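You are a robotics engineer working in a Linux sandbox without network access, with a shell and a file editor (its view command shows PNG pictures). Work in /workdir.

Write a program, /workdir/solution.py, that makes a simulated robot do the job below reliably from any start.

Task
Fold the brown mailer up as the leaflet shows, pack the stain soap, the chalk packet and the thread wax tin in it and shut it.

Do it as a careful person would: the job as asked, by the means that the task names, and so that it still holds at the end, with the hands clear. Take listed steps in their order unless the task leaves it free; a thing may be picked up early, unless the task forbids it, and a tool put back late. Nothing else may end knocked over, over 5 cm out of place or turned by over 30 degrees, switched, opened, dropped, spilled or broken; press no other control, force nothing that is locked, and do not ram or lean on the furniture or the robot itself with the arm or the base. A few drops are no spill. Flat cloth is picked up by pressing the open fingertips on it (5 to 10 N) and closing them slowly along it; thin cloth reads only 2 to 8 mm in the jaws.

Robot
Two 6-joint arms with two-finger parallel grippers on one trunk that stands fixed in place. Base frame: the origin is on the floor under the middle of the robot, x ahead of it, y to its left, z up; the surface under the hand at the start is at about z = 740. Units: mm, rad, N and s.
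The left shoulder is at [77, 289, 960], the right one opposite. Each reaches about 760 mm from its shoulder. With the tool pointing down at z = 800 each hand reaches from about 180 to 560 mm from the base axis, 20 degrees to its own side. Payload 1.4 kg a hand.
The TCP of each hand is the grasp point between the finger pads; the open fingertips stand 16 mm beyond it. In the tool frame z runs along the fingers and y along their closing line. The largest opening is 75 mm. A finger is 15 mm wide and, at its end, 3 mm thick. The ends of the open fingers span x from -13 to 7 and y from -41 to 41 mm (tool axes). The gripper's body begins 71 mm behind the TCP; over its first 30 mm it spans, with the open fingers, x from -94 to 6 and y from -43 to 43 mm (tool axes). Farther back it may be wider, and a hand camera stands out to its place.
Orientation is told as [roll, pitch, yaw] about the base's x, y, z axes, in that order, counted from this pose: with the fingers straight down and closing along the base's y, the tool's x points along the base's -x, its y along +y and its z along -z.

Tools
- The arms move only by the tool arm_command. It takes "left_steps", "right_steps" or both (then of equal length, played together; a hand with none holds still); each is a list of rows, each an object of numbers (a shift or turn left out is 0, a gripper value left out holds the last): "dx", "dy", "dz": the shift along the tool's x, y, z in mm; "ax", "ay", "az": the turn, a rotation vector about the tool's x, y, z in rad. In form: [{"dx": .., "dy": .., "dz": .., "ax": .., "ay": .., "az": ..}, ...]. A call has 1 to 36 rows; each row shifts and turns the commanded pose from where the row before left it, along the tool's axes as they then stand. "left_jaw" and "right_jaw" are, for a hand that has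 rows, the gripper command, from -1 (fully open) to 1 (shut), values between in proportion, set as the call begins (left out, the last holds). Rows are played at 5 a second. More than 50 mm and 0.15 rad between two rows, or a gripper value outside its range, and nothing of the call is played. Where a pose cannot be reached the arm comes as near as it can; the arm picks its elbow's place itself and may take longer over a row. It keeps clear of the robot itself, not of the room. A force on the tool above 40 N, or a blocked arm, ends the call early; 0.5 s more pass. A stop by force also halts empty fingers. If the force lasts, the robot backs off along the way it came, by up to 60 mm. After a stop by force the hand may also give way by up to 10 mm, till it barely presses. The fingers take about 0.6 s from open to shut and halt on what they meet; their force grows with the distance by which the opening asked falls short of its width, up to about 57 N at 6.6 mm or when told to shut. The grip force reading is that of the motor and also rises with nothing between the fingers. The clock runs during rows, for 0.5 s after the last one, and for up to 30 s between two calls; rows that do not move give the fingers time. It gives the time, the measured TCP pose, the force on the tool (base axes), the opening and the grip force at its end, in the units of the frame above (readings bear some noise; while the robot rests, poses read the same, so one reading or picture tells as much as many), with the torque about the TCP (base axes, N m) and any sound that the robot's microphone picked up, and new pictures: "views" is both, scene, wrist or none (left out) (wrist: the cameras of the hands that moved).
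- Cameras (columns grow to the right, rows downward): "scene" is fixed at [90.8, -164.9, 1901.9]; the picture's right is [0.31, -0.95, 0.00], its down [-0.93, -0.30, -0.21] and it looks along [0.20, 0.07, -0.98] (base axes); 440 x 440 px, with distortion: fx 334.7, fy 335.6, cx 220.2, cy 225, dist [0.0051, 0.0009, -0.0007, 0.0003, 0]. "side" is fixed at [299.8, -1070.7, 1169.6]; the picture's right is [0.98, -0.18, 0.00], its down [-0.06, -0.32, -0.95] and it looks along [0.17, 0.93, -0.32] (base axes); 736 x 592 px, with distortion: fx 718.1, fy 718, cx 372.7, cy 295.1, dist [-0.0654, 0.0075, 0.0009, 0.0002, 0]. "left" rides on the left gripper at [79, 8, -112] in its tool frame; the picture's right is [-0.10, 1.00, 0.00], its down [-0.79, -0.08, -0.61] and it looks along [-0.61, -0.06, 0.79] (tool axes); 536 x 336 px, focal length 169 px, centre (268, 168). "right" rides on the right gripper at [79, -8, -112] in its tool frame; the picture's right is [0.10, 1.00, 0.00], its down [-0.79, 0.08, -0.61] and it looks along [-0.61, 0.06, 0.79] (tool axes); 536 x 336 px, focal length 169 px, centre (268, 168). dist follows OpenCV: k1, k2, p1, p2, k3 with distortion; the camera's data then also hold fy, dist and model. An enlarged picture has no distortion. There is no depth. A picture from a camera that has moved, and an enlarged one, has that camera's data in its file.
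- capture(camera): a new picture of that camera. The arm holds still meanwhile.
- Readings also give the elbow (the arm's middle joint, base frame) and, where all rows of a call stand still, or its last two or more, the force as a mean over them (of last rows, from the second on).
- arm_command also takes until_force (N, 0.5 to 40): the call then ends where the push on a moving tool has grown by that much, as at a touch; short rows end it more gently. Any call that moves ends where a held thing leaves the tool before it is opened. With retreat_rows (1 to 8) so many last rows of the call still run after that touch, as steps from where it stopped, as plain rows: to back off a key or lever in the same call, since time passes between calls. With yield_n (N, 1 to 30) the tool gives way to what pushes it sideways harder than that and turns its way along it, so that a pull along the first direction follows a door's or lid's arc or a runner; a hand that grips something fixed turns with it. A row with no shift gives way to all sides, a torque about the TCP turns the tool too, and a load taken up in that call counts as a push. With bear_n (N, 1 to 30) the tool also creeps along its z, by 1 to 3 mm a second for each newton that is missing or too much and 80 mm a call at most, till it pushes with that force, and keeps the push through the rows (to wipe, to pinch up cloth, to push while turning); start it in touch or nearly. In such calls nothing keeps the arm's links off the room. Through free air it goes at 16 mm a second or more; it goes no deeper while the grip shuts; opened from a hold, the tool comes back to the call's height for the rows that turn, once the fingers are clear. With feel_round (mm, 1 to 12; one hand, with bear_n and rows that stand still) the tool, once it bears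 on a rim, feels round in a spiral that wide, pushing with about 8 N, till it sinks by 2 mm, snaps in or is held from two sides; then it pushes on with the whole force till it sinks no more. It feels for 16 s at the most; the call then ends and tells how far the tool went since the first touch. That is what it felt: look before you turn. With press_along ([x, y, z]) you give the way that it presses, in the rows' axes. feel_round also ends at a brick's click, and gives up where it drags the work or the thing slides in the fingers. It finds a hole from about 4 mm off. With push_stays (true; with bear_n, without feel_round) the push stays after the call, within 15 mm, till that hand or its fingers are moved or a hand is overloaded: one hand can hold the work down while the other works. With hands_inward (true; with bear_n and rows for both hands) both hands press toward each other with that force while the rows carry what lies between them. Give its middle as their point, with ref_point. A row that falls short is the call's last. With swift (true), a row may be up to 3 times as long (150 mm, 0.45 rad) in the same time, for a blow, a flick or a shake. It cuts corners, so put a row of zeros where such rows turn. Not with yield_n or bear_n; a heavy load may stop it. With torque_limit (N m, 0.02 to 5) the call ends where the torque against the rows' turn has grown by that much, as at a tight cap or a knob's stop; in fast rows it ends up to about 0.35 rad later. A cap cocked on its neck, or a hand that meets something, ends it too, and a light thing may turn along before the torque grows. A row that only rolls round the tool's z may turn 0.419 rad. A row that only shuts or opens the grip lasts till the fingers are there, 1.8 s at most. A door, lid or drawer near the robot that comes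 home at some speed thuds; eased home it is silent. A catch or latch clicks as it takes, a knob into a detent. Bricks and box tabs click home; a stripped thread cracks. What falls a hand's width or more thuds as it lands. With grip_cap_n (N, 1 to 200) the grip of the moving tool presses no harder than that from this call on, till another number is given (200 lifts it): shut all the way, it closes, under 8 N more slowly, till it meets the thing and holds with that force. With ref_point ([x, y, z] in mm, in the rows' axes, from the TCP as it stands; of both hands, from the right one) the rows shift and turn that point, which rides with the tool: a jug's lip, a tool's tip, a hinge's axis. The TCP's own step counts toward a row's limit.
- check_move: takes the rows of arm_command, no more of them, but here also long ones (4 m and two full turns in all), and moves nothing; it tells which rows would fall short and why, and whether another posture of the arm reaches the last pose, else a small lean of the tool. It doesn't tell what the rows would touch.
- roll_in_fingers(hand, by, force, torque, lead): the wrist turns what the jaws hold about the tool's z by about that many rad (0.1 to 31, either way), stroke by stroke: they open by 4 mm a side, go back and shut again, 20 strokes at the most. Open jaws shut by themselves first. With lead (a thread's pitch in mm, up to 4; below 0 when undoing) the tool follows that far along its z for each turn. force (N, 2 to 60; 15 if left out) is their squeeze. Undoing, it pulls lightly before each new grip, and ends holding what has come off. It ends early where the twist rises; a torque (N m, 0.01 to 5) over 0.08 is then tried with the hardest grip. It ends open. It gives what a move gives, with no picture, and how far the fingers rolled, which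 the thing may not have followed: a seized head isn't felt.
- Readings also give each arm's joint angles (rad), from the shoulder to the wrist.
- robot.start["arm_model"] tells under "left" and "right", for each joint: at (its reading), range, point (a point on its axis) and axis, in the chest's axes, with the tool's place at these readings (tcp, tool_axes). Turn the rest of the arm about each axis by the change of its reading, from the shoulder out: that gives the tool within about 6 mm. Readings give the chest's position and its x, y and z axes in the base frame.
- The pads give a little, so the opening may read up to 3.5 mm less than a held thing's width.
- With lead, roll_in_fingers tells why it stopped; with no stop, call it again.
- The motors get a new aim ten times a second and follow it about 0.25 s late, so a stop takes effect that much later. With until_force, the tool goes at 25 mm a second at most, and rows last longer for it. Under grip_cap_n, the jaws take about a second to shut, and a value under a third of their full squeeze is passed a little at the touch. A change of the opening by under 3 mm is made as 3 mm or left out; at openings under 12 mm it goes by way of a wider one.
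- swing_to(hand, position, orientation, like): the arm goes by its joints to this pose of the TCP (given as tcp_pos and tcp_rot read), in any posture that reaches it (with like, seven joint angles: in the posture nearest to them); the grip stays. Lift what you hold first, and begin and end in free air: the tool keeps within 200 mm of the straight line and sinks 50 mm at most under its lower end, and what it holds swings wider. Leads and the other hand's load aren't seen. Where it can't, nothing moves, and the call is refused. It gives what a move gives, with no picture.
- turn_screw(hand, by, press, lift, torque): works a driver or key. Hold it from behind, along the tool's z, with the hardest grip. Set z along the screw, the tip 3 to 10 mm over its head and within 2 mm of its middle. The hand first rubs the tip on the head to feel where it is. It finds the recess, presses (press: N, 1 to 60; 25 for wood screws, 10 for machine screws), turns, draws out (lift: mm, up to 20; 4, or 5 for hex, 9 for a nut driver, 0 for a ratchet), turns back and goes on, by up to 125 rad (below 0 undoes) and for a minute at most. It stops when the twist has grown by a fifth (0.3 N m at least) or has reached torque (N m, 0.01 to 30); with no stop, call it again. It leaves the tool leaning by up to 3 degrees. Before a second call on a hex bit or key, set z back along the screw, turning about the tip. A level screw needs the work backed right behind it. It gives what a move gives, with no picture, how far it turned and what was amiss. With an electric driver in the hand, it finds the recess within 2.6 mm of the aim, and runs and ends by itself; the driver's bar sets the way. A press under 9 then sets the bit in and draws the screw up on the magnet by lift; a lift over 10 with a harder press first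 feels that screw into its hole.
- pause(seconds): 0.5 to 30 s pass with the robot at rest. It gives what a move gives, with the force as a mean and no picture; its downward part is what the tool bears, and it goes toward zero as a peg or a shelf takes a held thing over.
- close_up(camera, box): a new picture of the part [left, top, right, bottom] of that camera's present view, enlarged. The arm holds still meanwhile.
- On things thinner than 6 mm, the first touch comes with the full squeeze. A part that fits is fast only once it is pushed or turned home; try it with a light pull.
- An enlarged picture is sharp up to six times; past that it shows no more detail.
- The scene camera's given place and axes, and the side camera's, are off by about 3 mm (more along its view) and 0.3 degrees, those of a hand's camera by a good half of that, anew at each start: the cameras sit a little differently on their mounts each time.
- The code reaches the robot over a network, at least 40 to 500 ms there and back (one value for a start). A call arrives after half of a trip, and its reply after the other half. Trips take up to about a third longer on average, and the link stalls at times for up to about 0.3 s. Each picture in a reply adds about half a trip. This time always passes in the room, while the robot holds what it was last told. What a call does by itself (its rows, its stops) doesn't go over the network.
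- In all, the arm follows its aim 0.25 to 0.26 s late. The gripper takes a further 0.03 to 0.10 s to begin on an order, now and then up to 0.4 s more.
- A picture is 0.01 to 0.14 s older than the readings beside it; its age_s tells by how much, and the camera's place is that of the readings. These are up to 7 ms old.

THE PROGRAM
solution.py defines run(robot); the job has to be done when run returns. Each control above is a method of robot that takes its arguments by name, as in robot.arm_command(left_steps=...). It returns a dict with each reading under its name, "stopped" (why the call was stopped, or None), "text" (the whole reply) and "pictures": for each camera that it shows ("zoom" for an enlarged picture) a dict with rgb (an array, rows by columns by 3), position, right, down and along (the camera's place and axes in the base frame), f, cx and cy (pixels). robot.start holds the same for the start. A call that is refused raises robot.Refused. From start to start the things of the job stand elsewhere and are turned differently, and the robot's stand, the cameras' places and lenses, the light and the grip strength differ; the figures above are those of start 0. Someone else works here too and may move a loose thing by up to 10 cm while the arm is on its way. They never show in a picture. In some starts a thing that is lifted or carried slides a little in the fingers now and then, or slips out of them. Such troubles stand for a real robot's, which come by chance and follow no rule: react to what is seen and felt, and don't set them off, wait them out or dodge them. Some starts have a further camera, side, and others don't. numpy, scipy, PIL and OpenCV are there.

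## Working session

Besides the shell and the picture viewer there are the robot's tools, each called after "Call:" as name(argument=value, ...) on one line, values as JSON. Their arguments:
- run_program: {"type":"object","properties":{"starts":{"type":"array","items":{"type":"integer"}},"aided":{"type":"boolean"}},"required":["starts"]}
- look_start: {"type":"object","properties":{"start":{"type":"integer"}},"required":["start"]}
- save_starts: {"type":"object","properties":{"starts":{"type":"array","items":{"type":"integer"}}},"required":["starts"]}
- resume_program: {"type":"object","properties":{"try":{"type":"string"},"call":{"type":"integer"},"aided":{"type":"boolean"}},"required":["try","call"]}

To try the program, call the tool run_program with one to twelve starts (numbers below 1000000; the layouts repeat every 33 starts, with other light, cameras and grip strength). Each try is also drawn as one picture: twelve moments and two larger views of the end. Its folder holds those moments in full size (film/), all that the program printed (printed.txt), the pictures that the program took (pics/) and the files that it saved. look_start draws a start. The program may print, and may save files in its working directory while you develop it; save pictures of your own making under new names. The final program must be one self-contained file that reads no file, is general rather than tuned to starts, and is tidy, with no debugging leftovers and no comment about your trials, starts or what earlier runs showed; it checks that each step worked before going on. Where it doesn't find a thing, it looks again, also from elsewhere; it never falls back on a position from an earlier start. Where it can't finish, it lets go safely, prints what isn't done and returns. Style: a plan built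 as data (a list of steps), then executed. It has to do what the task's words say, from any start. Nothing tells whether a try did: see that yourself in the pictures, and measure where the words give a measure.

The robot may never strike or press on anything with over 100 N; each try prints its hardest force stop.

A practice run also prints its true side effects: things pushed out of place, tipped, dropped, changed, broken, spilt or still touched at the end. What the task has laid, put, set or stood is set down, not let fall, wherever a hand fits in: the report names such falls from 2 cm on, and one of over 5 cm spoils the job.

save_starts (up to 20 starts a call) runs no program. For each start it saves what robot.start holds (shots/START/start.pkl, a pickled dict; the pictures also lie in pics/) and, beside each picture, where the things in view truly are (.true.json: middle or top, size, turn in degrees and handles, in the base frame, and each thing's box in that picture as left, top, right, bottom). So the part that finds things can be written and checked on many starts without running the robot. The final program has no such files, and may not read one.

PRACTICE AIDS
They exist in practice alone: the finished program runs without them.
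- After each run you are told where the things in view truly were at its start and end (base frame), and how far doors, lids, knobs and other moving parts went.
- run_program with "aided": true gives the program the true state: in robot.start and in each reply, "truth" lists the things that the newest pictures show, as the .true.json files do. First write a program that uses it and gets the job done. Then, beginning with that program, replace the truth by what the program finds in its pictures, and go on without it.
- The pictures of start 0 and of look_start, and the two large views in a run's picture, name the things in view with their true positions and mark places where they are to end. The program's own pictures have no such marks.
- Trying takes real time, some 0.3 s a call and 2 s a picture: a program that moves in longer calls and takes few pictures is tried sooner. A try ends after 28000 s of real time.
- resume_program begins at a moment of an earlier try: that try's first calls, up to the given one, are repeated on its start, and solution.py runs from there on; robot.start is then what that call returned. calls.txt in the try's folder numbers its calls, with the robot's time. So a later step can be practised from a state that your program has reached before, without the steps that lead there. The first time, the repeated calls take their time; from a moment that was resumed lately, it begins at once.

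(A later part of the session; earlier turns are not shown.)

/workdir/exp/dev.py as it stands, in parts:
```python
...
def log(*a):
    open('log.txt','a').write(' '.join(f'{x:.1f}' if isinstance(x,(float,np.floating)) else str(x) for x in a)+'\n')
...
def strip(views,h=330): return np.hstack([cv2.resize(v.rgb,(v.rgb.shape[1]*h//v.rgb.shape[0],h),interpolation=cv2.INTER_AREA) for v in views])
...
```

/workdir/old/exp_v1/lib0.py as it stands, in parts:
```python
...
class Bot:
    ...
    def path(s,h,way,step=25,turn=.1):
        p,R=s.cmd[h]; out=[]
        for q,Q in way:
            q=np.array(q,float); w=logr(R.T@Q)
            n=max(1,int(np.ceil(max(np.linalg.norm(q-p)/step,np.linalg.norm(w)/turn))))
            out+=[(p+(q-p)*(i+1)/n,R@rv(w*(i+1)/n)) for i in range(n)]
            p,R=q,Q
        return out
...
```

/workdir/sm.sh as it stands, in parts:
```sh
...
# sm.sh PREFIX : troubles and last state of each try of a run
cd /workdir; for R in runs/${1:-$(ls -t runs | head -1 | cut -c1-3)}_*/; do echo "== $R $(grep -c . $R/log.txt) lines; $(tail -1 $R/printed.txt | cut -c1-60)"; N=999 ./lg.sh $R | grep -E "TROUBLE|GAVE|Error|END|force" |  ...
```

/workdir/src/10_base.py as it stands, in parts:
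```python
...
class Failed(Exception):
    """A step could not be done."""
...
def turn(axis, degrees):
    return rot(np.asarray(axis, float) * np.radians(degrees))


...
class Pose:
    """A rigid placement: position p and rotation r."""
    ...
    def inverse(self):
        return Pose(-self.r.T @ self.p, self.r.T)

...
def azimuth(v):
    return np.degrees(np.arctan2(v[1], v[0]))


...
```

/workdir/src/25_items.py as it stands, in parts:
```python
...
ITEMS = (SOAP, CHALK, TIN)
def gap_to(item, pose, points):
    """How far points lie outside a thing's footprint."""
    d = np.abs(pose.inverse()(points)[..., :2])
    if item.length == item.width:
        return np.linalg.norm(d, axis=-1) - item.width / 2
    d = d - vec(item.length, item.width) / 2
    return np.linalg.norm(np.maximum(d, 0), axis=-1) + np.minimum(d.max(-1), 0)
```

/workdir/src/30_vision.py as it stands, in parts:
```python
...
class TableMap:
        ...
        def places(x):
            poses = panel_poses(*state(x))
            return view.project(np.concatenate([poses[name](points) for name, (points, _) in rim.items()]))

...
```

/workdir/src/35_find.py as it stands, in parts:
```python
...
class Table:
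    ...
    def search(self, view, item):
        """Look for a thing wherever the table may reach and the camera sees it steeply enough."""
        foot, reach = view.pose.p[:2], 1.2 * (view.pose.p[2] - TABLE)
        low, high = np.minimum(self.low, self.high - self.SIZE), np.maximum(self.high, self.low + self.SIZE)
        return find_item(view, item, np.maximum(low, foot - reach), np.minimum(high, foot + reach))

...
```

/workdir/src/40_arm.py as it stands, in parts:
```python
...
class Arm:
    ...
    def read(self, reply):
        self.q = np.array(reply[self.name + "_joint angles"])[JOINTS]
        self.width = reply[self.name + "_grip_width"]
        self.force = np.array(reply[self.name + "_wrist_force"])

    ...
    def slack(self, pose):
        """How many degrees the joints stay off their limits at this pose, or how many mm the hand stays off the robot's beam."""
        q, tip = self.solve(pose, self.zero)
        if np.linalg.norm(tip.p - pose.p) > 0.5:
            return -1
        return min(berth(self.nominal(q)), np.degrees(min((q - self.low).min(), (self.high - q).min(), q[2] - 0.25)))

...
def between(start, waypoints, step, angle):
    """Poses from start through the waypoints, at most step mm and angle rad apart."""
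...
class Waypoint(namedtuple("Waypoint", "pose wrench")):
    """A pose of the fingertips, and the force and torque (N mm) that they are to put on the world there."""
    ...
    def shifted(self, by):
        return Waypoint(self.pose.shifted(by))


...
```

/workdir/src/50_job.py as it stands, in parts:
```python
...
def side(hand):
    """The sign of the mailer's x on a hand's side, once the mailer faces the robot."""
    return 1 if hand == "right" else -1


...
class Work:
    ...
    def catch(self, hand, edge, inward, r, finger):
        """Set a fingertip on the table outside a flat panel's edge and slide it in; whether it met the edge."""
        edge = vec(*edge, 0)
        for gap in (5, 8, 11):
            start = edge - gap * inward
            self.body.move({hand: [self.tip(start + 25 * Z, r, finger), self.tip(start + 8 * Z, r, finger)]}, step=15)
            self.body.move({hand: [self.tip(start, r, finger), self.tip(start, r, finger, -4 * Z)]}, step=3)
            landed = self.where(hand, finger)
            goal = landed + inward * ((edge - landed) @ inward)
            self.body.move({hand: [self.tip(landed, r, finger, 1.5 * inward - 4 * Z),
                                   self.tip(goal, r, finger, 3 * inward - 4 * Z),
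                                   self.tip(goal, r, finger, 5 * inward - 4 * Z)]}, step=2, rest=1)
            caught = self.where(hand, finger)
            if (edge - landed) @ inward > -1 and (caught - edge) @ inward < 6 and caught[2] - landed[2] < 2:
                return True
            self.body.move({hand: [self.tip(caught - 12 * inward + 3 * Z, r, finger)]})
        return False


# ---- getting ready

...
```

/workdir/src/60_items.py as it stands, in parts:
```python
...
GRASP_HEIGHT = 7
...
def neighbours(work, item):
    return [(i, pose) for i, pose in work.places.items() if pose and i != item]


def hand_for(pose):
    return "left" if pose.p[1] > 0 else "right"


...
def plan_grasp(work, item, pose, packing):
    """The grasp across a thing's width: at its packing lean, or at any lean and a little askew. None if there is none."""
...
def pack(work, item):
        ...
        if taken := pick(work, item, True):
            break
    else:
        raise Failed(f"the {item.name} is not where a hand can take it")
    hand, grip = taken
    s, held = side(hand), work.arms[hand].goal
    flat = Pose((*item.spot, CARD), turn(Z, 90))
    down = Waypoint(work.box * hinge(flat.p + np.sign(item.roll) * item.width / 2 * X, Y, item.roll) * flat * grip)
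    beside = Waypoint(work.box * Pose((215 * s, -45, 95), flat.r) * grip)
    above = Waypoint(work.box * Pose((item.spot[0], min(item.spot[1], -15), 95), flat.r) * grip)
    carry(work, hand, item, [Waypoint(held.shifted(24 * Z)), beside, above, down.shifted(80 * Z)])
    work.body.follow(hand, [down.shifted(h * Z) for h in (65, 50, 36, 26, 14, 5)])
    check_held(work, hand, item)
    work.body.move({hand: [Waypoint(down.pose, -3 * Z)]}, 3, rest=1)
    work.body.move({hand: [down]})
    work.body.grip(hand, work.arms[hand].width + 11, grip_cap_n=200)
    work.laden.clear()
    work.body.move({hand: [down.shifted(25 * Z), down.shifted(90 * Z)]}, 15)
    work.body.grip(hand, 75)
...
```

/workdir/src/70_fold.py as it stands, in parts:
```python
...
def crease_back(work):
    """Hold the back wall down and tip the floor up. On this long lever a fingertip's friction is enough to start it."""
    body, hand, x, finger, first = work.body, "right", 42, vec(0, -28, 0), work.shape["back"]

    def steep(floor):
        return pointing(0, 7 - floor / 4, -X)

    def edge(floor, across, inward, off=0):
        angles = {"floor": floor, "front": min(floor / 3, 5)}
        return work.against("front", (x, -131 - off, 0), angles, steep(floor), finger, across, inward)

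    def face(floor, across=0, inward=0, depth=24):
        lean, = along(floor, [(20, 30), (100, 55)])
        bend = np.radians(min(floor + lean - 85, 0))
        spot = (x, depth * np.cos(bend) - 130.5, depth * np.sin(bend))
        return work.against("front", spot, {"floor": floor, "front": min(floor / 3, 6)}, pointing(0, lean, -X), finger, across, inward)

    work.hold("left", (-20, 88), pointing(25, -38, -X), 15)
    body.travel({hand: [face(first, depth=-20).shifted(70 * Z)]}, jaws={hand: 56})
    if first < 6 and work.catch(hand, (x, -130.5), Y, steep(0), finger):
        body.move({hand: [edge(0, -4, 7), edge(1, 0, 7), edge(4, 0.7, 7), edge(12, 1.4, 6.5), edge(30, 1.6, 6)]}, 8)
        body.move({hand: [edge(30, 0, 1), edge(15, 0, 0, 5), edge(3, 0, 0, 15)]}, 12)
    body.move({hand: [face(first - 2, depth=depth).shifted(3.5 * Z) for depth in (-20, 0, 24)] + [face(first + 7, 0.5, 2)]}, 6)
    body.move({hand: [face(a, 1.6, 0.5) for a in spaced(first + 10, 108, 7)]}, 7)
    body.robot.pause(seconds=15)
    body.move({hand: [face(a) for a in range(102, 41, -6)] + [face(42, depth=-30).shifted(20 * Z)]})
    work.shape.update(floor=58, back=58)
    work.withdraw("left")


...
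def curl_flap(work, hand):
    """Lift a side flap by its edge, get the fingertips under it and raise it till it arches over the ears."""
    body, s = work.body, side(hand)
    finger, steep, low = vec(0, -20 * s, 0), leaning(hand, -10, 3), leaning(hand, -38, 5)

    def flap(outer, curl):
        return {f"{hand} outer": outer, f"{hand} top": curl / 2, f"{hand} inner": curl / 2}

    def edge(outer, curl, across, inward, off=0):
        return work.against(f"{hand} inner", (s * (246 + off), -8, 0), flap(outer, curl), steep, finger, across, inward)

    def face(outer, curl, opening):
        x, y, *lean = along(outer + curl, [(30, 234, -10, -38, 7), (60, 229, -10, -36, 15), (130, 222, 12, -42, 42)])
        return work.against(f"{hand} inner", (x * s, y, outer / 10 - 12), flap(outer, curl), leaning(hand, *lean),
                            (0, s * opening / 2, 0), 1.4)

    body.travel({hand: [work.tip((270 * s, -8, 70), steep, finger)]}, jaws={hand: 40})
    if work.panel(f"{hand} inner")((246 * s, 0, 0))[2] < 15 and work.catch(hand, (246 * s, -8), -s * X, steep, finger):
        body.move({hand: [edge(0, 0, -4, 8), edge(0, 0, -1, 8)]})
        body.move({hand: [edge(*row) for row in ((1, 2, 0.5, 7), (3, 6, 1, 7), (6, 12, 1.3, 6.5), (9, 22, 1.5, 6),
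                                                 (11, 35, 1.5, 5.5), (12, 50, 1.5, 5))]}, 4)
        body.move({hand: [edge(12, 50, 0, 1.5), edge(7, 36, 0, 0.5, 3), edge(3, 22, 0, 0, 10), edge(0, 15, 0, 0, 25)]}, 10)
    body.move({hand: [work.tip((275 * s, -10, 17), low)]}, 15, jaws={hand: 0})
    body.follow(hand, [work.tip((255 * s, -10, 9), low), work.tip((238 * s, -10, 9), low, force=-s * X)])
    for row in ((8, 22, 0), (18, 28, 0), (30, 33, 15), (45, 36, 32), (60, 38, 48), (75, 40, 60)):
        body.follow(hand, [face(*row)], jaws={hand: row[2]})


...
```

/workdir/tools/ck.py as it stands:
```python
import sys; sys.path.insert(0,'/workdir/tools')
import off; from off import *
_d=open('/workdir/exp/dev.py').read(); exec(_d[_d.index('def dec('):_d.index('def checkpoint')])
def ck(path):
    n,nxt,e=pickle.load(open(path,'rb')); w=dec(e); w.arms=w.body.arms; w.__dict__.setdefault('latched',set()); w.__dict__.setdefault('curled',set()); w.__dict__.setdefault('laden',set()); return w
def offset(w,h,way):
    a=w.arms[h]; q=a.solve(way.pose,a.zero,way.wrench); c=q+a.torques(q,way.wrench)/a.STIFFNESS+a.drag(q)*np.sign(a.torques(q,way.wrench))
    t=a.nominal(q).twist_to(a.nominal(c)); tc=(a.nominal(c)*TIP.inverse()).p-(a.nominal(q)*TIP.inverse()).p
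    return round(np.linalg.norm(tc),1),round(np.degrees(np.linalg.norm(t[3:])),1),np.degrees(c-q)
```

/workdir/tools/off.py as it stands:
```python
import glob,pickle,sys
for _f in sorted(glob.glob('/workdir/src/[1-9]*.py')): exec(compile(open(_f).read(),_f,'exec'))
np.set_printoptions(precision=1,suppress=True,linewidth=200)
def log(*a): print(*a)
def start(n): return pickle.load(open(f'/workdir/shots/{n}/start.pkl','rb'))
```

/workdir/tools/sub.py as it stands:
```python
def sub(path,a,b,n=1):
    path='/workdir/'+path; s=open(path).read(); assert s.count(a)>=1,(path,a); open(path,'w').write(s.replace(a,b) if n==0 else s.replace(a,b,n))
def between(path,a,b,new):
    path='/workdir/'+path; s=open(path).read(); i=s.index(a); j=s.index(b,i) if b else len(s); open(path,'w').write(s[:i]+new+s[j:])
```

View /workdir/v/a.png

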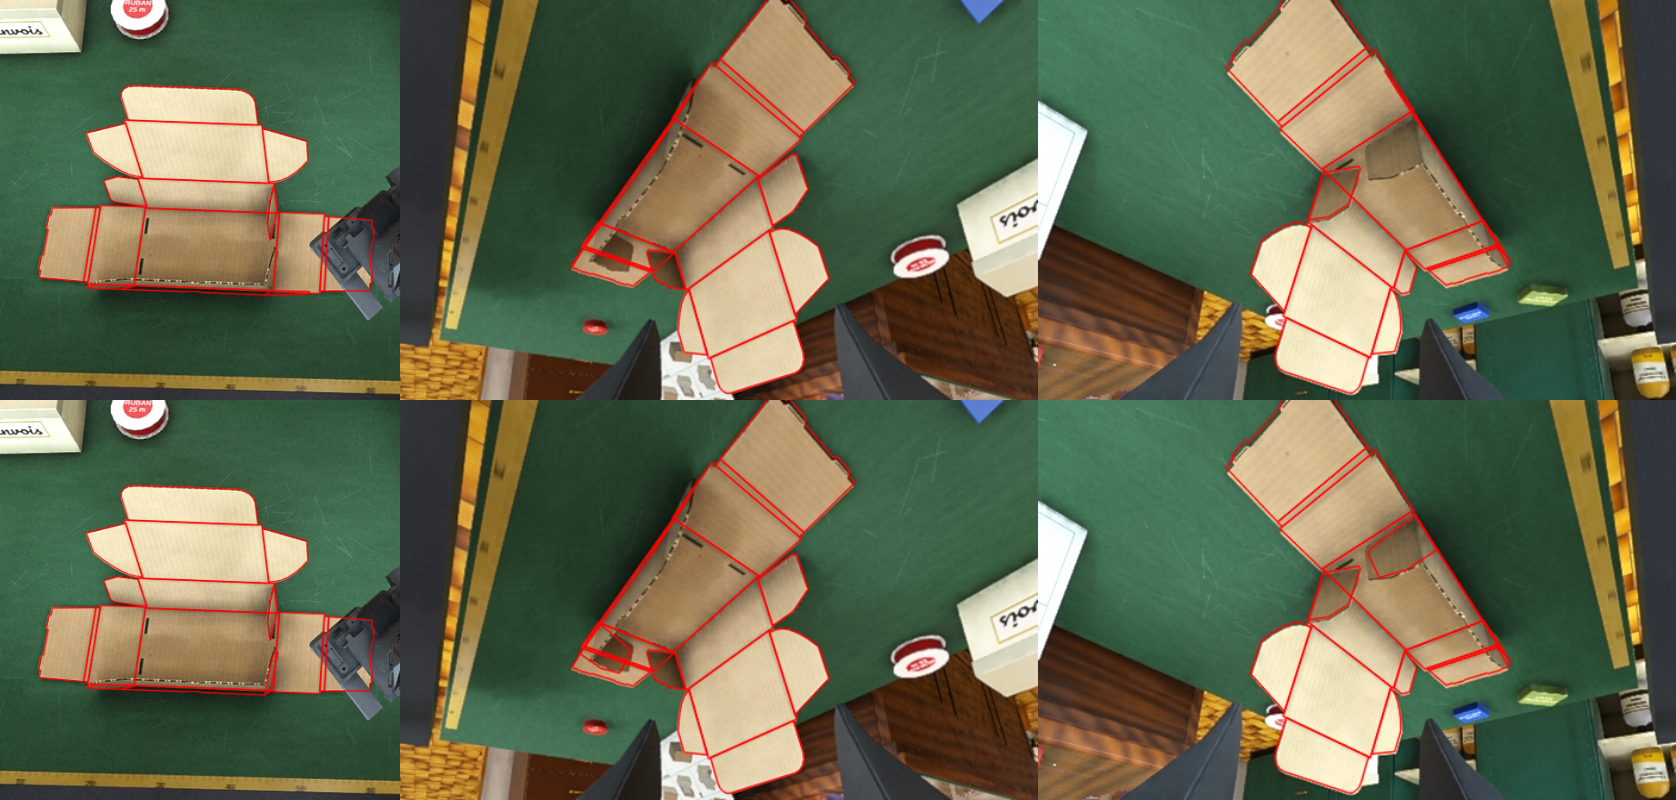

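View /workdir/runs/122_start49/film.png

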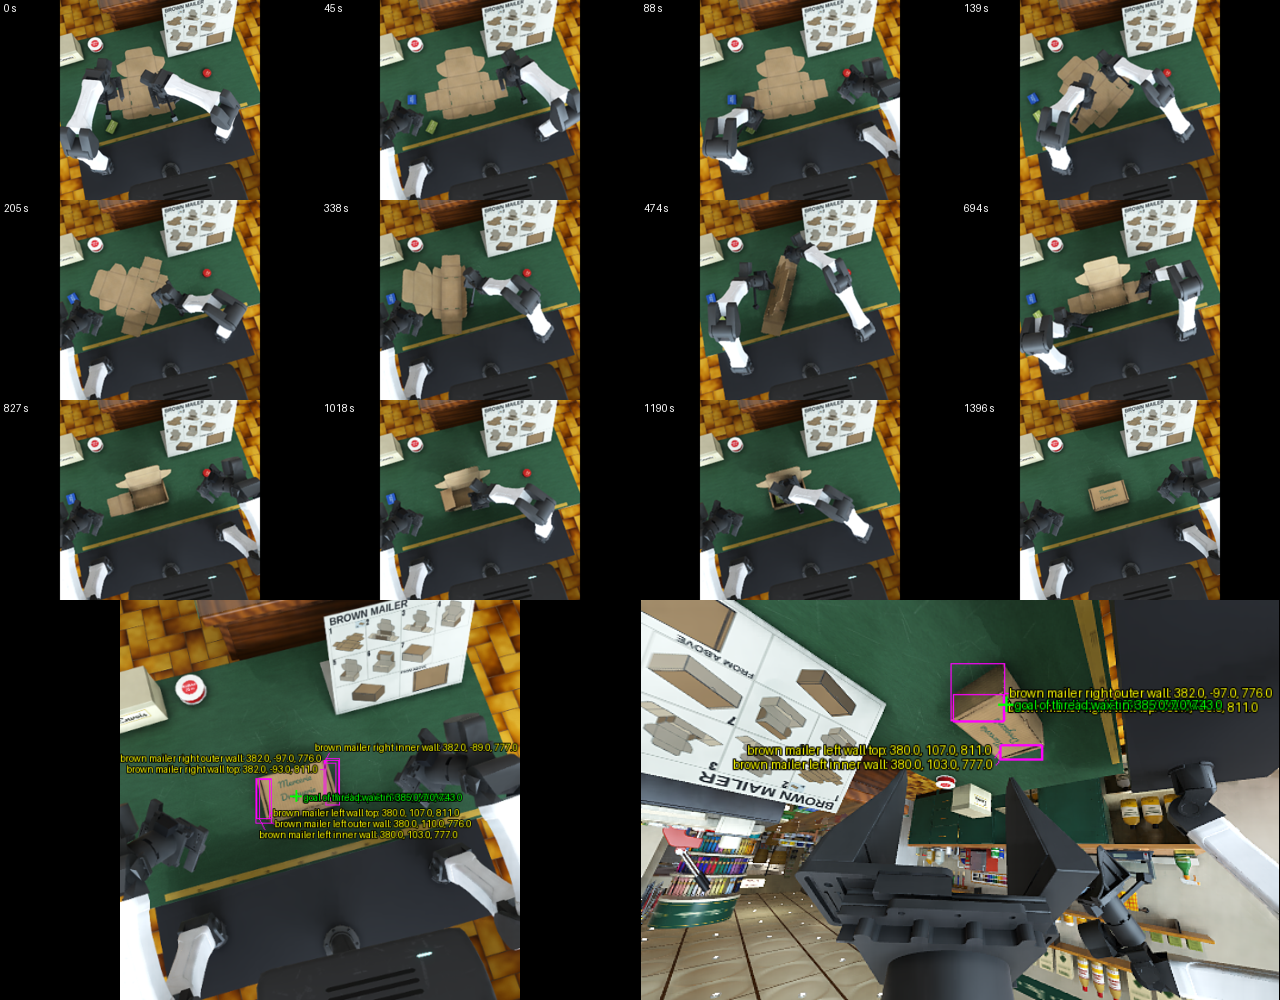

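```bash
cd /workdir && for d in runs/118_* runs/120_* runs/122_*; do echo -n "$(basename $d): "; grep "shut_lid_r:" $d/log.txt | tail -1 | cut -c1-260; done; ls /workdir; ls start0/pics
```

```text
118_start0: [758] shut_lid_r: front=90 back=92 Lfe=90 Rfe=90 Rbe=90 Louter=90 Ltop=91 Linner=88 Router=90 Rtop=89 Rinner=90 Lwing=90 Rwing=90 | box 377 -6 -90 tilt 0 err -1.9 4.1 -0.5 soap(-57 2 12 y86 t0) packet(-0 -21 11 y-90 t0) tin(55 26 11 y135 t0)
118_start10: [684] shut_lid_r: front=90 back=92 Lfe=90 Rfe=90 Rbe=90 Louter=90 Ltop=92 Linner=88 Router=90 Rtop=89 Rinner=90 Lwing=90 Rwing=90 | box 372 1 -90 tilt 0 err 1.6 -3.4 -0.2 soap(-59 3 12 y-92 t0) packet(-3 -20 11 y91 t0) tin(56 28 11 y-22 t0)
118_start12: [766] shut_lid_r: front=90 back=92 Lfe=90 Rfe=90 Lbe=90 Louter=90 Ltop=91 Linner=88 Router=90 Rtop=89 Rinner=90 Lwing=90 Rwing=90 | box 372 4 -84 tilt 0 err -4.7 0.1 0.4 soap(-57 5 12 y-93 t0) packet(0 -18 11 y89 t0) tin(54 25 11 y93 t0)
118_start13: [709] shut_lid_r: front=88 back=92 Lfe=90 Rfe=90 Lbe=90 Louter=90 Ltop=90 Linner=89 Router=90 Rtop=87 Rinner=92 Lwing=91 Rwing=91 | box 374 4 -86 tilt 0 err 4.6 2.6 0.3 soap(-58 6 12 y-94 t0) packet(2 -25 11 y178 t0) tin(56 30 11 y-37 t0)
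118_start14: [670] shut_lid_r: front=90 back=92 Lfe=90 Rfe=90 Rbe=90 Louter=90 Ltop=90 Linner=90 Router=90 Rtop=88 Rinner=91 Lwing=91 Rwing=91 | box 376 -2 -90 tilt 0 err -4.0 -0.4 -0.0 soap(-58 9 12 y-94 t0) packet(1 -20 11 y1 t0) tin(53 28 11 y170 t0)
118_start15: [714] shut_lid_r: front=90 back=92 Lfe=90 Rfe=90 Lbe=90 Louter=90 Ltop=90 Linner=89 Router=90 Rtop=89 Rinner=90 Lwing=91 Rwing=91 | box 384 6 -91 tilt 0 err -6.1 5.1 0.5 soap(-58 6 12 y85 t0) packet(1 -21 11 y178 t0) tin(57 31 11 y-83 t0)
118_start16: [690] shut_lid_r: front=90 back=90 Lfe=90 Rfe=90 Rbe=90 Louter=90 Ltop=90 Linner=89 Router=90 Rtop=88 Rinner=92 Lwing=90 Rwing=92 | box 382 -11 -90 tilt 0 err -6.7 -0.5 0.5 soap(-55 2 12 y-91 t0) packet(2 -18 11 y90 t0) tin(55 32 11 y59 t0)
118_start17: [680] shut_lid_r: front=90 back=92 Lfe=90 Rfe=90 Lbe=90 Louter=90 Ltop=94(90) Linner=86(90) Router=90 Rtop=88 Rinner=91 Lwing=90 Rwing=90 | box 392 -1 -87 tilt 0 err -4.8 1.8 0.3 soap(-57 2 12 y-91 t0) packet(1 -21 11 y90 t0) tin(55 33 11 y139 t0)
118_start18: [720] shut_lid_r: front=90 back=92 Lfe=90 Rfe=90 Rbe=90 Louter=90 Ltop=90 Linner=89 Router=90 Rtop=90 Rinner=90 Lwing=90 Rwing=90 | box 363 0 -93 tilt 0 err 2.2 3.4 0.1 soap(-59 1 12 y88 t0) packet(1 -21 11 y1 t0) tin(56 30 11 y-63 t0)
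118_start19: [683] shut_lid_r: front=90 back=92 Lfe=90 Rfe=90 Lbe=90 Louter=90 Ltop=90 Linner=89 Router=90 Rtop=90 Rinner=90 Lwing=91 Rwing=91 | box 379 2 -87 tilt 0 err 0.5 -1.8 -0.0 soap(-59 9 12 y88 t0) packet(-0 -20 11 y-91 t0) tin(55 31 11 y-154 t0)
118_start5: [764] shut_lid_r: front=90 back=92 Lfe=90 Rfe=90 Lbe=90 Louter=90 Ltop=91 Linner=88 Router=90 Rtop=93 Rinner=87 Lwing=91 Rwing=90 | box 374 5 -89 tilt 0 err -6.1 0.9 -0.2 soap(-57 4 12 y-93 t0) packet(-1 -24 11 y-93 t0) tin(53 28 11 y-7 t0)
118_start9: [727] shut_lid_r: front=90 back=90 Lfe=90 Rfe=90 Lbe=90 Louter=90 Ltop=90 Linner=89 Router=90 Rtop=86(90) Rinner=93 Lwing=90 Rwing=90 | box 387 1 -87 tilt 0 err -7.3 0.2 -0.2 soap(-57 3 12 y89 t0) packet(1 -19 11 y90 t0) tin(55 32 11 y-123 t0)
120_start33: [688] shut_lid_r: front=90 back=92 Lfe=90 Rfe=90 Lbe=90 Louter=90 Ltop=91 Linner=88 Router=90 Rtop=90 Rinner=89 Lwing=90 Rwing=90 | box 385 3 -86 tilt 0 err 1.4 -2.4 -0.1 soap(-57 3 12 y89 t0) packet(-0 -20 11 y-90 t0) tin(56 28 11 y136 t0)
120_start34: 120_start35: [696] shut_lid_r: front=90 back=90 Lfe=90 Rfe=90 Rbe=90 Louter=90 Ltop=90 Linner=90 Router=90 Rtop=89 Rinner=90 Lwing=91 Rwing=91 | box 377 -14 -90 tilt 0 err -1.6 7.9 0.2 soap(-57 4 12 y-94 t0) packet(2 -20 11 y179 t0) tin(53 26 11 y27 t0)
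120_start36: [704] shut_lid_r: front=90 back=90 Lfe=90 Rfe=90 Rbe=90 Louter=90 Ltop=90 Linner=89 Router=90 Rtop=89 Rinner=90 Lwing=90 Rwing=90 | box 378 12 -92 tilt 0 err 0.0 -9.4 0.5 soap(-57 0 12 y-90 t0) packet(2 -19 11 y-90 t0) tin(53 27 11 y-133 t0)
120_start37: [669] shut_lid_r: front=90 back=92 Lfe=90 Rfe=90 Lbe=90 Louter=90 Ltop=90 Linner=89 Router=90 Rtop=90 Rinner=89 Lwing=91 Rwing=91 | box 382 14 -90 tilt 0 err 3.2 -4.3 -0.0 soap(-55 8 12 y88 t0) packet(2 -23 11 y-89 t0) tin(53 31 11 y140 t0)
120_start39: [633] shut_lid_r: front=90 back=92 Lfe=90 Rfe=90 Lbe=90 Louter=90 Ltop=93 Linner=87 Router=90 Rtop=89 Rinner=90 Lwing=90 Rwing=91 | box 381 -9 -85 tilt 0 err 0.8 2.0 0.2 soap(-58 1 12 y87 t0) packet(2 -22 11 y-180 t0) tin(57 32 11 y57 t0)
120_start40: [772] shut_lid_r: front=90 back=92 Lfe=90 Rfe=90 Lbe=90 Louter=90 Ltop=90 Linner=89 Router=90 Rtop=90 Rinner=90 Lwing=90 Rwing=89 | box 372 -6 -91 tilt 0 err 2.0 6.6 0.3 soap(-58 -2 12 y88 t0) packet(2 -24 11 y-180 t0) tin(55 25 11 y-137 t180)
120_start41: [717] shut_lid_r: front=90 back=92 Lfe=90 Rfe=90 Lbe=90 Louter=90 Ltop=90 Linner=89 Router=90 Rtop=89 Rinner=90 Lwing=93 Rwing=90 | box 384 -4 -87 tilt 0 err 1.9 3.8 0.0 soap(-59 3 12 y86 t0) packet(1 -19 11 y-180 t0) tin(56 32 11 y-167 t0)
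120_start43: [686] shut_lid_r: front=90 back=90 Lfe=90 Rfe=90 Lbe=90 Louter=90 Ltop=90 Linner=89 Router=90 Rtop=91 Rinner=89 Lwing=93 Rwing=91 | box 383 -3 -86 tilt 0 err 3.7 2.3 -0.2 soap(-56 6 12 y-94 t0) packet(-1 -15 11 y89 t0) tin(55 33 11 y-24 t0)
120_start44: [665] shut_lid_r: front=90 back=92 Lfe=90 Rfe=90 Lbe=90 Louter=90 Ltop=92 Linner=87 Router=90 Rtop=90 Rinner=90 Lwing=91 Rwing=91 | box 378 10 -91 tilt 0 err 0.8 -0.4 0.1 soap(-59 6 12 y-92 t0) packet(1 -19 11 y-180 t0) tin(56 34 11 y-4 t0)
120_start45: [689] shut_lid_r: front=90 back=92 Lfe=90 Rfe=90 Lbe=90 Louter=90 Ltop=93 Linner=86(90) Router=90 Rtop=89 Rinner=91 Lwing=91 Rwing=90 | box 388 -3 -84 tilt 0 err -8.4 -0.0 -0.4 soap(-56 9 12 y-92 t0) packet(0 -17 11 y89 t0) tin(52 30 11 y87 t0)
120_start46: [719] shut_lid_r: front=90 back=92 Lfe=90 Rfe=90 Lbe=90 Louter=90 Ltop=90 Linner=90 Router=90 Rtop=89 Rinner=90 Lwing=90 Rwing=90 | box 373 7 -90 tilt 0 err 4.7 -8.0 -0.2 soap(-59 0 12 y-96 t0) packet(1 -23 11 y179 t0) tin(55 30 11 y-38 t0)
122_start34: 122_start38: [685] shut_lid_r: front=90 back=92 Lfe=90 Rfe=90 Lbe=90 Louter=90 Ltop=90 Linner=89 Router=90 Rtop=92 Rinner=87 Lwing=91 Rwing=89 | box 368 6 -92 tilt 0 err -4.1 2.6 -0.4 soap(-56 3 12 y-91 t0) packet(2 -18 11 y-90 t0) tin(56 33 11 y3 t0)
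122_start42: [735] shut_lid_r: front=90 back=92 Lfe=90 Rfe=90 Lbe=90 Louter=90 Ltop=90 Linner=89 Router=90 Rtop=87 Rinner=92 Lwing=91 Rwing=90 | box 391 -4 -90 tilt 0 err -4.0 1.0 -0.1 soap(-56 2 12 y89 t0) packet(2 -19 11 y90 t0) tin(54 30 11 y-123 t0)
122_start47: [753] shut_lid_r: front=90 back=92 Lfe=90 Rfe=90 Lbe=90 Louter=90 Ltop=90 Linner=89 Router=90 Rtop=90 Rinner=89 Lwing=90 Rwing=91 | box 379 -2 -90 tilt 0 err -6.2 2.7 0.2 soap(-57 8 12 y-93 t0) packet(2 -17 11 y0 t0) tin(56 30 11 y168 t0)
122_start48: [696] shut_lid_r: front=90 back=92 Lfe=90 Rfe=90 Lbe=90 Louter=90 Ltop=90 Linner=90 Router=90 Rtop=89 Rinner=90 Lwing=90 Rwing=90 | box 372 3 -85 tilt 0 err 2.3 -3.9 -0.6 soap(-59 1 12 y86 t0) packet(1 -22 11 y179 t0) tin(58 24 11 y-82 t0)
122_start49: [782] shut_lid_r: front=90 back=90 Lfe=90 Rfe=90 Lbe=90 Louter=90 Ltop=88 Linner=91 Router=90 Rtop=88 Rinner=92 Lwing=90 Rwing=92(96) | box 381 7 -89 tilt 0 err 6.3 -9.4 -0.6 soap(-57 5 12 y-93 t0) packet(1 -17 11 y91 t0) tin(55 34 11 y60 t0)
122_start50: [697] shut_lid_r: front=90 back=92 Lfe=90 Rfe=90 Lbe=90 Louter=90 Ltop=92 Linner=88 Router=90 Rtop=89 Rinner=90 Lwing=93 Rwing=90 | box 401 -3 -86 tilt 0 err -5.4 2.4 -0.2 soap(-57 6 12 y-93 t0) packet(-2 -24 11 y89 t0) tin(54 28 11 y148 t0)
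122_start51: [767] shut_lid_r: front=90 back=90 Lfe=90 Rfe=90 Rbe=90 Louter=90 Ltop=90 Linner=90 Router=90 Rtop=88 Rinner=91 Lwing=91 Rwing=90 | box 387 -3 -90 tilt 0 err 1.9 -1.4 0.3 soap(-56 11 12 y87 t0) packet(3 -17 11 y0 t0) tin(53 29 11 y-41 t0)
122_start52: [710] shut_lid_r: front=90 back=90 Lfe=90 Rfe=90 Lbe=90 Louter=90 Ltop=91 Linner=88 Router=90 Rtop=89 Rinner=91 Lwing=91 Rwing=91 | box 380 -9 -86 tilt 0 err -3.2 3.0 0.0 soap(-56 8 12 y88 t0) packet(-0 -18 11 y-91 t0) tin(54 33 11 y146 t0)
122_start67: [742] shut_lid_r: front=88 back=92 Lfe=90 Rfe=90 Lbe=90 Louter=90 Ltop=90 Linner=89 Router=90 Rtop=90 Rinner=89 Lwing=91 Rwing=90 | box 373 -1 -88 tilt 0 err -9.7 -2.5 0.3 soap(-56 1 12 y-90 t0) packet(3 -18 11 y90 t0) tin(54 27 11 y-75 t0)
122_start7: [732] shut_lid_r: front=90 back=92 Lfe=90 Rfe=90 Lbe=90 Louter=90 Ltop=90 Linner=90 Router=90 Rtop=90 Rinner=89 Lwing=90 Rwing=90 | box 375 10 -91 tilt 0 err -2.4 -8.6 -0.1 soap(-57 2 12 y89 t0) packet(1 -24 11 y-90 t0) tin(57 29 11 y-8 t0)
122_start76: [691] shut_lid_r: front=90 back=92 Lfe=90 Rfe=90 Rbe=90 Louter=90 Ltop=90 Linner=89 Router=90 Rtop=89 Rinner=90 Lwing=90 Rwing=90 | box 375 1 -96 tilt 0 err -0.6 -1.2 -0.5 soap(-59 3 12 y-91 t0) packet(-1 -19 11 y89 t0) tin(54 31 11 y-21 t0)
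build.py
dry.py
drys.sh
exp
last.sh
lg.sh
mont.py
old
pics
runs
shots
sm.sh
solution.py
src
start0
tools
v
000_left.json
000_left.png
000_right.json
000_right.png
000_scene.json
000_scene.png
000_side.json
000_side.png
```

```bash
cd /workdir && grep -h "TROUBLE" runs/118_*/log.txt runs/120_*/log.txt runs/122_*/log.txt | sed -E 's/^\[[0-9]*\] TROUBLE in //; s/<run_path>.Failed: //; s/ @ .*//; s/[0-9]+/N/g; s/\(the readings.*//' | sort | uniq -c | sort -rn; echo; echo catch retries:; for d in runs/118_* runs/120_* runs/122_*; do python3 - $d <<'EOF'
import sys,re
L=[l for l in open(sys.argv[1]+'/log.txt') if ' catch:' in l]
ids=sorted({int(re.search(r'catch:(\d+)',l)[1]) for l in L})
if len(ids)>3:
    print(sys.argv[1]); 
    for i,l in enumerate(L):
        if f'catch:{ids[3]}' in l: print(''.join(x[:110]+'\n' for x in L[i-2:i]),end='')
EOF
done; grep -n "tin" runs/120_start40/log.txt | cut -c1-140 | head -30
```

```text
     16 fold_ears_l : the left front ear stands at N degrees
      7 pack_tin : the thread wax tin is not between the fingers
      6 pack_tin : the mailer is not to be seen
      6 fold_ears_r : the right front ear stands at N degrees
      5 clear_table : the thread wax tin is not to be seen
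      3 pack_soap : the stain soap is not between the fingers
      3 crease_back : an arm was stopped in row N (right hand): the force on the tool passed its limit at N N 
      3 crease_back : an arm was stopped in row N (left hand): the force on the tool passed its limit at N N 
      3 clear_table : the thread wax tin is not between the fingers
      2 roll_side_l : the left hand has come to the end of its reach
      2 clear_table : the stain soap is not between the fingers
      1 slide_blank : an arm was stopped in row N (left hand): the force on the tool passed its limit at N N 
      1 roll_side_r : the right side wall does not fold shut
      1 roll_side_r : the right hand has come to the end of its reach
      1 roll_side_r : an arm was stopped in row N (right hand): the force on the tool passed its limit at N N 
      1 roll_side_l : the left side wall does not fold shut
      1 roll_side_l : an arm was stopped in row N (left hand): the force on the tool passed its limit at N N 
      1 pack_packet : the chalk packet is not between the fingers
      1 clear_table : the chalk packet is not between the fingers

catch retries:
3:    [5] zoom thread wax tin: 442 -296 45 true 441 -304 748 y-101 t0
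6:    [43] right thread wax tin: 442 -297 90 true 441 -304 748 y-101 t0
7:    [57] right thread wax tin: 392 -392 90 true 393 -401 748 y-116 t0
242:    [598] right thread wax tin: 393 -390 90 true 393 -401 748 y-116 t0
244:[607] TROUBLE in pack_tin : <run_path>.Failed: the thread wax tin is not between the fingers @ ['pack:1396', 'carry:1301', 'check_held:1
248:[614] pack_tin: front=90 Lfe=90 Rfe=90 Louter=90 Ltop=90 Linner=89 Router=90 Rtop=90 Rinner=89 | box 383 -5 -91 tilt 0 err 1.8 6.2 -0.3 
249:    [615] scene thread wax tin: 353 -241 90 true 352 -250 748 y174 t180
250:    [617] right thread wax tin: 353 -243 45 true 352 -250 748 y174 t180
251:    [639] right thread wax tin: 411 -54 90 true 406 -61 751 y132 t180
252:[644] pack_tin: front=90 Lfe=90 Rfe=90 Louter=90 Ltop=90 Linner=89 Router=90 Rtop=90 Rinner=89 | box 383 -5 -91 tilt 0 err 1.8 6.2 -0.2 
253:[683] fold_wing_r: front=90 Lfe=90 Rfe=90 Louter=90 Ltop=90 Linner=89 Router=90 Rtop=90 Rinner=89 Rwing=90 | box 377 -3 -91 tilt 0 err 2
254:[722] fold_wing_l: front=90 Lfe=90 Rfe=90 Louter=90 Ltop=90 Linner=89 Router=90 Rtop=90 Rinner=90 Lwing=90 Rwing=90 | box 371 -4 -91 til
260:[772] shut_lid_r: front=90 back=92 Lfe=90 Rfe=90 Lbe=90 Louter=90 Ltop=90 Linner=89 Router=90 Rtop=90 Rinner=90 Lwing=90 Rwing=89 | box 
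```

```bash
cd /workdir && for d in runs/118_* runs/120_* runs/122_*; do grep -A4 "TROUBLE.*not between" $d/log.txt | python3 -c "
import sys,re
t=sys.stdin.read()
for blk in t.split('TROUBLE in ')[1:]:
    L=blk.split('\n'); tips=[re.sub(r' miss.* w ',' w ',l).strip() for l in L[1:3]]
    print('$(basename $d)',L[0].split(' :')[0],re.search('the (.*) is not',L[0])[1][-5:],L[0].split('@')[1].replace(\"'\",''),[x for x in tips if not re.search(r'w 7[45]',x)])
"; done; ls runs/120_start40 | grep -v -E "^(ck_|look_|s0)"; cat runs/120_start40/printed.txt
```

```text
118_start10 clear_table  soap  [clear_table:1365, set_aside:1352, carry:1294, check_held:1284] ['l tip [-523.7   29.9   35.3] w 0.0']
118_start12 pack_tin x tin  [pack:1379, pick:1277, check_held:1284] ['r tip [353.6 111.7   8.4] w 0.0']
118_start15 clear_table  soap  [clear_table:1365, set_aside:1352, carry:1294, check_held:1284] ['l tip [439.3 388.1  31.8] w 0.0']
118_start18 pack_tin x tin  [pack:1389, carry:1294, check_held:1284] ['r tip [214.4 -44.1 100.5] w 0.0']
118_start5 clear_table x tin  [clear_table:1365, set_aside:1352, carry:1294, check_held:1284] ['r tip [473.8  69.9  33.8] w 0.0']
118_start5 clear_table x tin  [clear_table:1365, set_aside:1348, pick:1277, check_held:1284] ['r tip [403.    8.7   4.6] w 0.0']
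118_start9 pack_tin x tin  [pack:1389, carry:1294, check_held:1284] ['r tip [218.2 -43.7 100.5] w 0.0']
120_start34 clear_table x tin  [clear_table:1372, set_aside:1355, pick:1284, check_held:1291] ['r tip [ 19.9 394.    5.1] w 0.0']
120_start35 pack_soap  soap  [pack:1396, carry:1301, check_held:1291] ['l tip [-214.6  -47.5   98.3] w 0.0']
120_start36 clear_table acket  [clear_table:1372, set_aside:1355, pick:1284, check_held:1291] ['l tip [-358.9  162.7    5.8] w 0.0']
120_start40 pack_packet acket  [pack:1396, carry:1301, check_held:1291] ['l tip [-216.7  -43.1  102.1] w 0.7']
120_start40 pack_tin x tin  [pack:1396, carry:1301, check_held:1291] ['r tip [213.7 -43.7 100.5] w 0.0']
122_start42 pack_tin x tin  [pack:1401, pick:1294, check_held:1301] ['r tip [417.8 209.5   6.2] w 0.0']
122_start47 pack_soap  soap  [pack:1411, carry:1311, check_held:1301] ['l tip [-215.9  -44.6  100.3] w 0.0']
122_start50 pack_tin x tin  [pack:1401, pick:1294, check_held:1301] ['r tip [264.5 254.7   2.6] w 0.0']
122_start51 pack_tin x tin  [pack:1401, pick:1294, check_held:1301] ['r tip [440.6  29.9   5.1] w 0.0']
122_start67 pack_soap  soap  [pack:1401, pick:1294, check_held:1301] ['l tip [-439.4   24.4    5.6] w 0.0']
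calls.txt
film
film.png
log.txt
pics
printed.txt
solution.py
Trouble at 'fold the right ears in': the right front ear stands at 72 degrees.
Trouble at 'pack the chalk packet': the chalk packet is not between the fingers.
Trouble at 'pack the thread wax tin': the thread wax tin is not between the fingers.
```

```bash
cd /workdir && python3 - <<'EOF'
import sys; sys.path.insert(0,'tools')
from sub import *
sub('src/50_job.py','''and slide it in; whether it met the edge."""''','''and slide it in till it meets the edge."""''')
sub('src/50_job.py','''caught[2] - landed[2] < 2:
                return True''','''caught[2] - landed[2] < 2:
                return''')
sub('src/50_job.py','''        return False


# ---- getting ready''','''        raise Failed(f"the {hand} fingertip does not catch the card's edge")


# ---- getting ready''')
sub('src/70_fold.py','''    if first < 6 and work.catch(hand, (x, -130.5), Y, steep(0), finger):
''','''    if first < 6:
        work.catch(hand, (x, -130.5), Y, steep(0), finger)
''')
sub('src/70_fold.py','''[2] < 15 and work.catch(hand, (246 * s, -8), -s * X, steep, finger):
''','''[2] < 15:
        work.catch(hand, (246 * s, -8), -s * X, steep, finger)
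''')
EOF
grep -n "first < 6" -B3 -A6 src/70_fold.py | head -30; grep -B3 -A12 "TROUBLE in roll_side" runs/118_*/log.txt runs/120_*/log.txt | grep -E "TROUBLE|\] roll_side_.:" | sed -E 's/ @ .*//' | cut -c1-220
```

```text
21-
22-    work.hold("left", (-20, 88), pointing(25, -38, -X), 15)
23-    body.travel({hand: [face(first, depth=-20).shifted(70 * Z)]}, jaws={hand: 56})
24:    if first < 6:
25-        work.catch(hand, (x, -130.5), Y, steep(0), finger)
26-        body.move({hand: [edge(0, -4, 7), edge(1, 0, 7), edge(4, 0.7, 7), edge(12, 1.4, 6.5), edge(30, 1.6, 6)]}, 8)
27-        body.move({hand: [edge(30, 0, 1), edge(15, 0, 0, 5), edge(3, 0, 0, 15)]}, 12)
28-    body.move({hand: [face(first - 2, depth=depth).shifted(3.5 * Z) for depth in (-20, 0, 24)] + [face(first + 7, 0.5, 2)]}, 6)
29-    body.move({hand: [face(a, 1.6, 0.5) for a in spaced(first + 10, 108, 7)]}, 7)
30-    body.robot.pause(seconds=15)
--
418-    def top(lid, opening, lean, force):
419-        return work.against("lid", (0, 217, 0), {"lid": lid}, leaning(hand, -12, lean, 0), (0, -side(hand) * opening / 2, 0), force)
420-
421:    if first < 66:
422-        body.travel({hand: [push(first, bent, False, 80, 16 + first, 38)]}, jaws={hand: 60})
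423-        body.follow(hand, [push(first, bent, False, *row) for row in ((60, 16, 33), (depth, 13, 26), (depth, 5))]
424-                    + [push(max(lid, first + lid / 8), max(tuck, bent)) for lid, tuck in TUCK_IN[:6]])
425-        for waypoint, opening in [cage(lid, tuck) for lid, tuck in TUCK_IN[6:] if lid > first + 3]:
426-            body.follow(hand, [waypoint], jaws={hand: opening})
427-        for row in ((69, 44, 30, 3.5), (70, 54, 22, 3.5), (71, 66, 20, 4)):
runs/118_start0/log.txt:[504] TROUBLE in roll_side_l : <run_path>.Failed: the left hand has come to the end of its reach
runs/118_start0/log.txt-[518] roll_side_l: front=90 Lfe=90 Rfe=90 Louter=90 Ltop=91 Linner=88 Router=90 Rtop=90 Rinner=89 | box 370 -6 -87 tilt 0 err -1.7 4.2 -0.6
runs/118_start12/log.txt:[521] TROUBLE in roll_side_l : <run_path>.Failed: the left hand has come to the end of its reach
runs/118_start12/log.txt-[535] roll_side_l: front=88 Lfe=90 Rfe=90 Louter=90 Ltop=91 Linner=88 Router=90 Rtop=90 Rinner=89 | box 381 3 -85 tilt 0 err -4.2 0.8 0.4
runs/118_start13/log.txt:[431] TROUBLE in roll_side_r : <run_path>.Failed: the right hand has come to the end of its reach
runs/118_start13/log.txt-[443] roll_side_r: front=88 Lfe=93 Rfe=90 Router=90 Rtop=88 Rinner=92 | box 388 -6 -84 tilt 0 err 5.7 3.4 0.8
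runs/120_start43/log.txt:[350] TROUBLE in roll_side_r : <run_path>.Failed: an arm was stopped in row 2 (right hand): the force on the tool passed its limit at 40 N (the readings are from after the stop)
runs/120_start43/log.txt-[362] roll_side_r: front=86 back=82 Lfe=92 Rfe=89 Lbe=92 Rtop=18(2) Rinner=1(10) | box 393 5 -89 tilt 0 err 3.2 2.6 0.4
runs/120_start46/log.txt:[441] TROUBLE in roll_side_l : <run_path>.Failed: an arm was stopped in row 2 (left hand): the force on the tool passed its limit at 40 N (the readings are from after the stop)
runs/120_start46/log.txt-[453] roll_side_l: front=90 Lfe=92 Rfe=90 Louter=0(9) Ltop=16(3) Router=90 Rtop=90 Rinner=89 | box 386 1 -86 tilt 0 err 6.0 -8.3 -0.7
```

```bash
cd /workdir && python3 - <<'EOF'
import sys; sys.path.insert(0,'tools')
from sub import *
sub('src/50_job.py','''and slide it in till it meets the edge."""''','''and slide it in; whether it met the edge."""''')
sub('src/50_job.py','''caught[2] - landed[2] < 2:
                return''','''caught[2] - landed[2] < 2:
                return True''')
sub('src/50_job.py','''        raise Failed(f"the {hand} fingertip does not catch the card's edge")


# ---- getting ready''','''        return False


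# ---- getting ready''')
sub('src/70_fold.py','''    if first < 6:
        work.catch(hand, (x, -130.5), Y, steep(0), finger)
''','''    if first < 6 and work.catch(hand, (x, -130.5), Y, steep(0), finger):
''')
sub('src/70_fold.py','''[2] < 15:
        work.catch(hand, (246 * s, -8), -s * X, steep, finger)
''','''[2] < 15 and work.catch(hand, (246 * s, -8), -s * X, steep, finger):
''')
sub('src/60_items.py','''    beside = Waypoint(work.box * Pose((215 * s, -45, 95), flat.r) * grip)
''','''    low, beside = (Waypoint(work.box * Pose(spot, flat.r) * grip) for spot in ((225 * s, -5, 26), (215 * s, -45, 95)))
''')
sub('src/60_items.py','''[Waypoint(held.shifted(24 * Z)), beside, above,''','''[Waypoint(held.shifted(24 * Z)), low, beside, above,''')
EOF
diff old/src_122/70_fold.py src/70_fold.py; cat tools/dry.py | head -60; cat drys.sh; ls shots | tr '\n' ' '
```

```text
28c28
<     body.move({hand: [face(a, 1.6, 0.5) for a in spaced(first + 10, 108, 7)]}, 15)
---
>     body.move({hand: [face(a, 1.6, 0.5) for a in spaced(first + 10, 108, 7)]}, 7)
"""dry(work, action, *args): run an action on a make-believe robot that goes where it is aimed; tells the least joint slack and clipped pushes"""
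import sys; sys.path.insert(0,'/workdir/tools')
from ck import *
import copy
class Fake:
    class Refused(Exception): pass
    def pause(s,**k): pass
def dry(work,action,*args,verbose=False,width=None):
    body=work.body; body.robot=Fake(); body.clicks=0; notes={}
    def drive(plans,jaws=None,**k):
        f=sys._getframe(1)
        while f.f_code.co_name in ('drive','move','follow','travel','grip'): f=f.f_back
        for h,plan in plans.items():
            a=body.arms[h]
            for q,a.goal,a.push in plan:
                sl=np.degrees(np.minimum(q-a.low,a.high-q)); key=(f.f_code.co_name,f.f_lineno,h[0])
                load=(np.abs(a.torques(q,a.push))/a.STIFFNESS+a.drag(q)).max()
                old=notes.get(key,(999,0,0,0))
                notes[key]=(min(old[0],sl.min()),old[1] if old[0]<sl.min() else sl.argmin(),max(old[2],load),max(old[3],np.linalg.norm(a.push[:3])))
                a.aim=a.q=a.sent=q
        play({},jaws)
        if f.f_code.co_name=='squeeze': body.arms[h].width=9
    def play(commands,jaws=None,*a,**k):
        for h,o in (jaws or {}).items(): body.arms[h].width=max(o,width or 3)
        body.clicks+=1
    body.drive=drive; body.play=play; work.look=lambda *a:None; work.catch_=work.catch
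    work.catch=lambda *a,**k: work.catch_(*a,**k) or True
    err=None
    try: action(work,*args)
    except Failed as e:
        import traceback; err=f'{e} @{[f.lineno for f in traceback.extract_tb(e.__traceback__)][1:3]}'
    del work.catch
    if verbose:
        for k,v in notes.items(): print('  ',k,'slack %.0f (j%d) load %.3f push %.1f'%v)
    k=min(notes,key=lambda k:notes[k][0]) if notes else None
    if not notes: return err or "-"
    return err or '%.0f(j%d %s:%d)'%(*notes[k][:2],k[2],k[1])
#!/bin/bash
cd /workdir; A=(); B=(); i=0; for n in "$@"; do (( i++ % 2 )) && B+=($n) || A+=($n); done
python3 dry.py ${A[@]} > /tmp/d0.txt 2>&1 & python3 dry.py ${B[@]} > /tmp/d1.txt 2>&1; wait
cat /tmp/d0.txt /tmp/d1.txt | grep -v "^ survey\|calibrate.*J=[478]@\|calls\|^ pack : pick [a-z]* | \(r.f-/Rinner=9@pack:m... \)\?$" | cut -c1-250
0 1 10 11 12 13 14 15 16 17 18 19 2 3 4 5 6 7 8 9 
```

```bash
cd /workdir && cat > tools/lowpath.py <<'EOF'
import sys; sys.path.insert(0,'/workdir/tools')
from ck import *
out=[]
for f in sorted(glob.glob('/workdir/runs/1[12][028]_*/ck_pack_*.pkl')):
    if f[-5].isdigit(): continue
    work=ck(f); work=work[-1] if isinstance(work,tuple) else work
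    item=next(i for i in ITEMS if i.name.split()[-1] in f.split('/')[-1])
    pose=work.places.get(item)
    if not pose: continue
    grasp=plan_grasp(work,item,pose,True)
    if not grasp: continue
    hand=hand_for(pose); s=side(hand); arm=work.arms[hand]
    grip=Pose(GRASP_HEIGHT*Z,turn(Z,90-azimuth(grasp.r[:,1]))@grasp.r)
    low,beside=(work.box*Pose(spot,turn(Z,90))*grip for spot in ((225*s,-5,26),(215*s,-45,95)))
    way=between(grasp.shifted(24*Z),[low,beside],25,0.1)
    sl=[arm.slack(p) for p in way]
    gb=min(np.linalg.norm(np.maximum(np.abs(work.box.inverse()(p.p)[:2])-(106,64),0)) for p in way)
    gn=min([gap_to(i,q,np.array([p.p for p in way if p.p[2]<780])).min() for i,q in neighbours(work,item) if np.abs(work.box.inverse()(q.p)[0])>100]+[999])
    out.append((min(sl),arm.slack(low),gb,gn,f[14:],pose.p[:2]))
for k in (0,2,3):
    for o in sorted(out,key=lambda o:o[k])[:5]: print('%.0f %.0f box %.0f nb %.0f %s %s'%o)
    print()
print(len(out))
EOF
python3 tools/lowpath.py
```

```text
-2 37 box 109 nb 592 118_start0/ck_pack_packet.pkl [290. 465.]
-2 20 box 109 nb 999 118_start18/ck_pack_tin.pkl [ 382.  -439.5]
-2 18 box 109 nb 999 122_start38/ck_pack_tin.pkl [ 379. -390.]
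-2 20 box 109 nb 999 122_start51/ck_pack_tin.pkl [ 381. -444.]
1 35 box 109 nb 65 122_start38/ck_pack_soap.pkl [309.5 472.5]

7 26 box 109 nb 999 118_start10/ck_pack_tin.pkl [ 448.  -459.2]
11 25 box 109 nb 999 118_start15/ck_pack_tin.pkl [ 416. -483.]
13 26 box 109 nb 999 120_start35/ck_pack_tin.pkl [ 585. -391.]
10 29 box 109 nb 999 120_start36/ck_pack_tin.pkl [ 330. -358.]
44 46 box 109 nb 592 120_start40/ck_pack_packet.pkl [506.4 407.2]

14 31 box 109 nb 14 122_start48/ck_pack_soap.pkl [559.5 408.3]
30 35 box 109 nb 17 118_start14/ck_pack_soap.pkl [407.2 464.6]
34 36 box 109 nb 20 122_start47/ck_pack_soap.pkl [407.  467.5]
25 32 box 109 nb 36 120_start46/ck_pack_soap.pkl [502.5 421.6]
15 30 box 109 nb 39 118_start13/ck_pack_soap.pkl [493.4 436.6]

105
```

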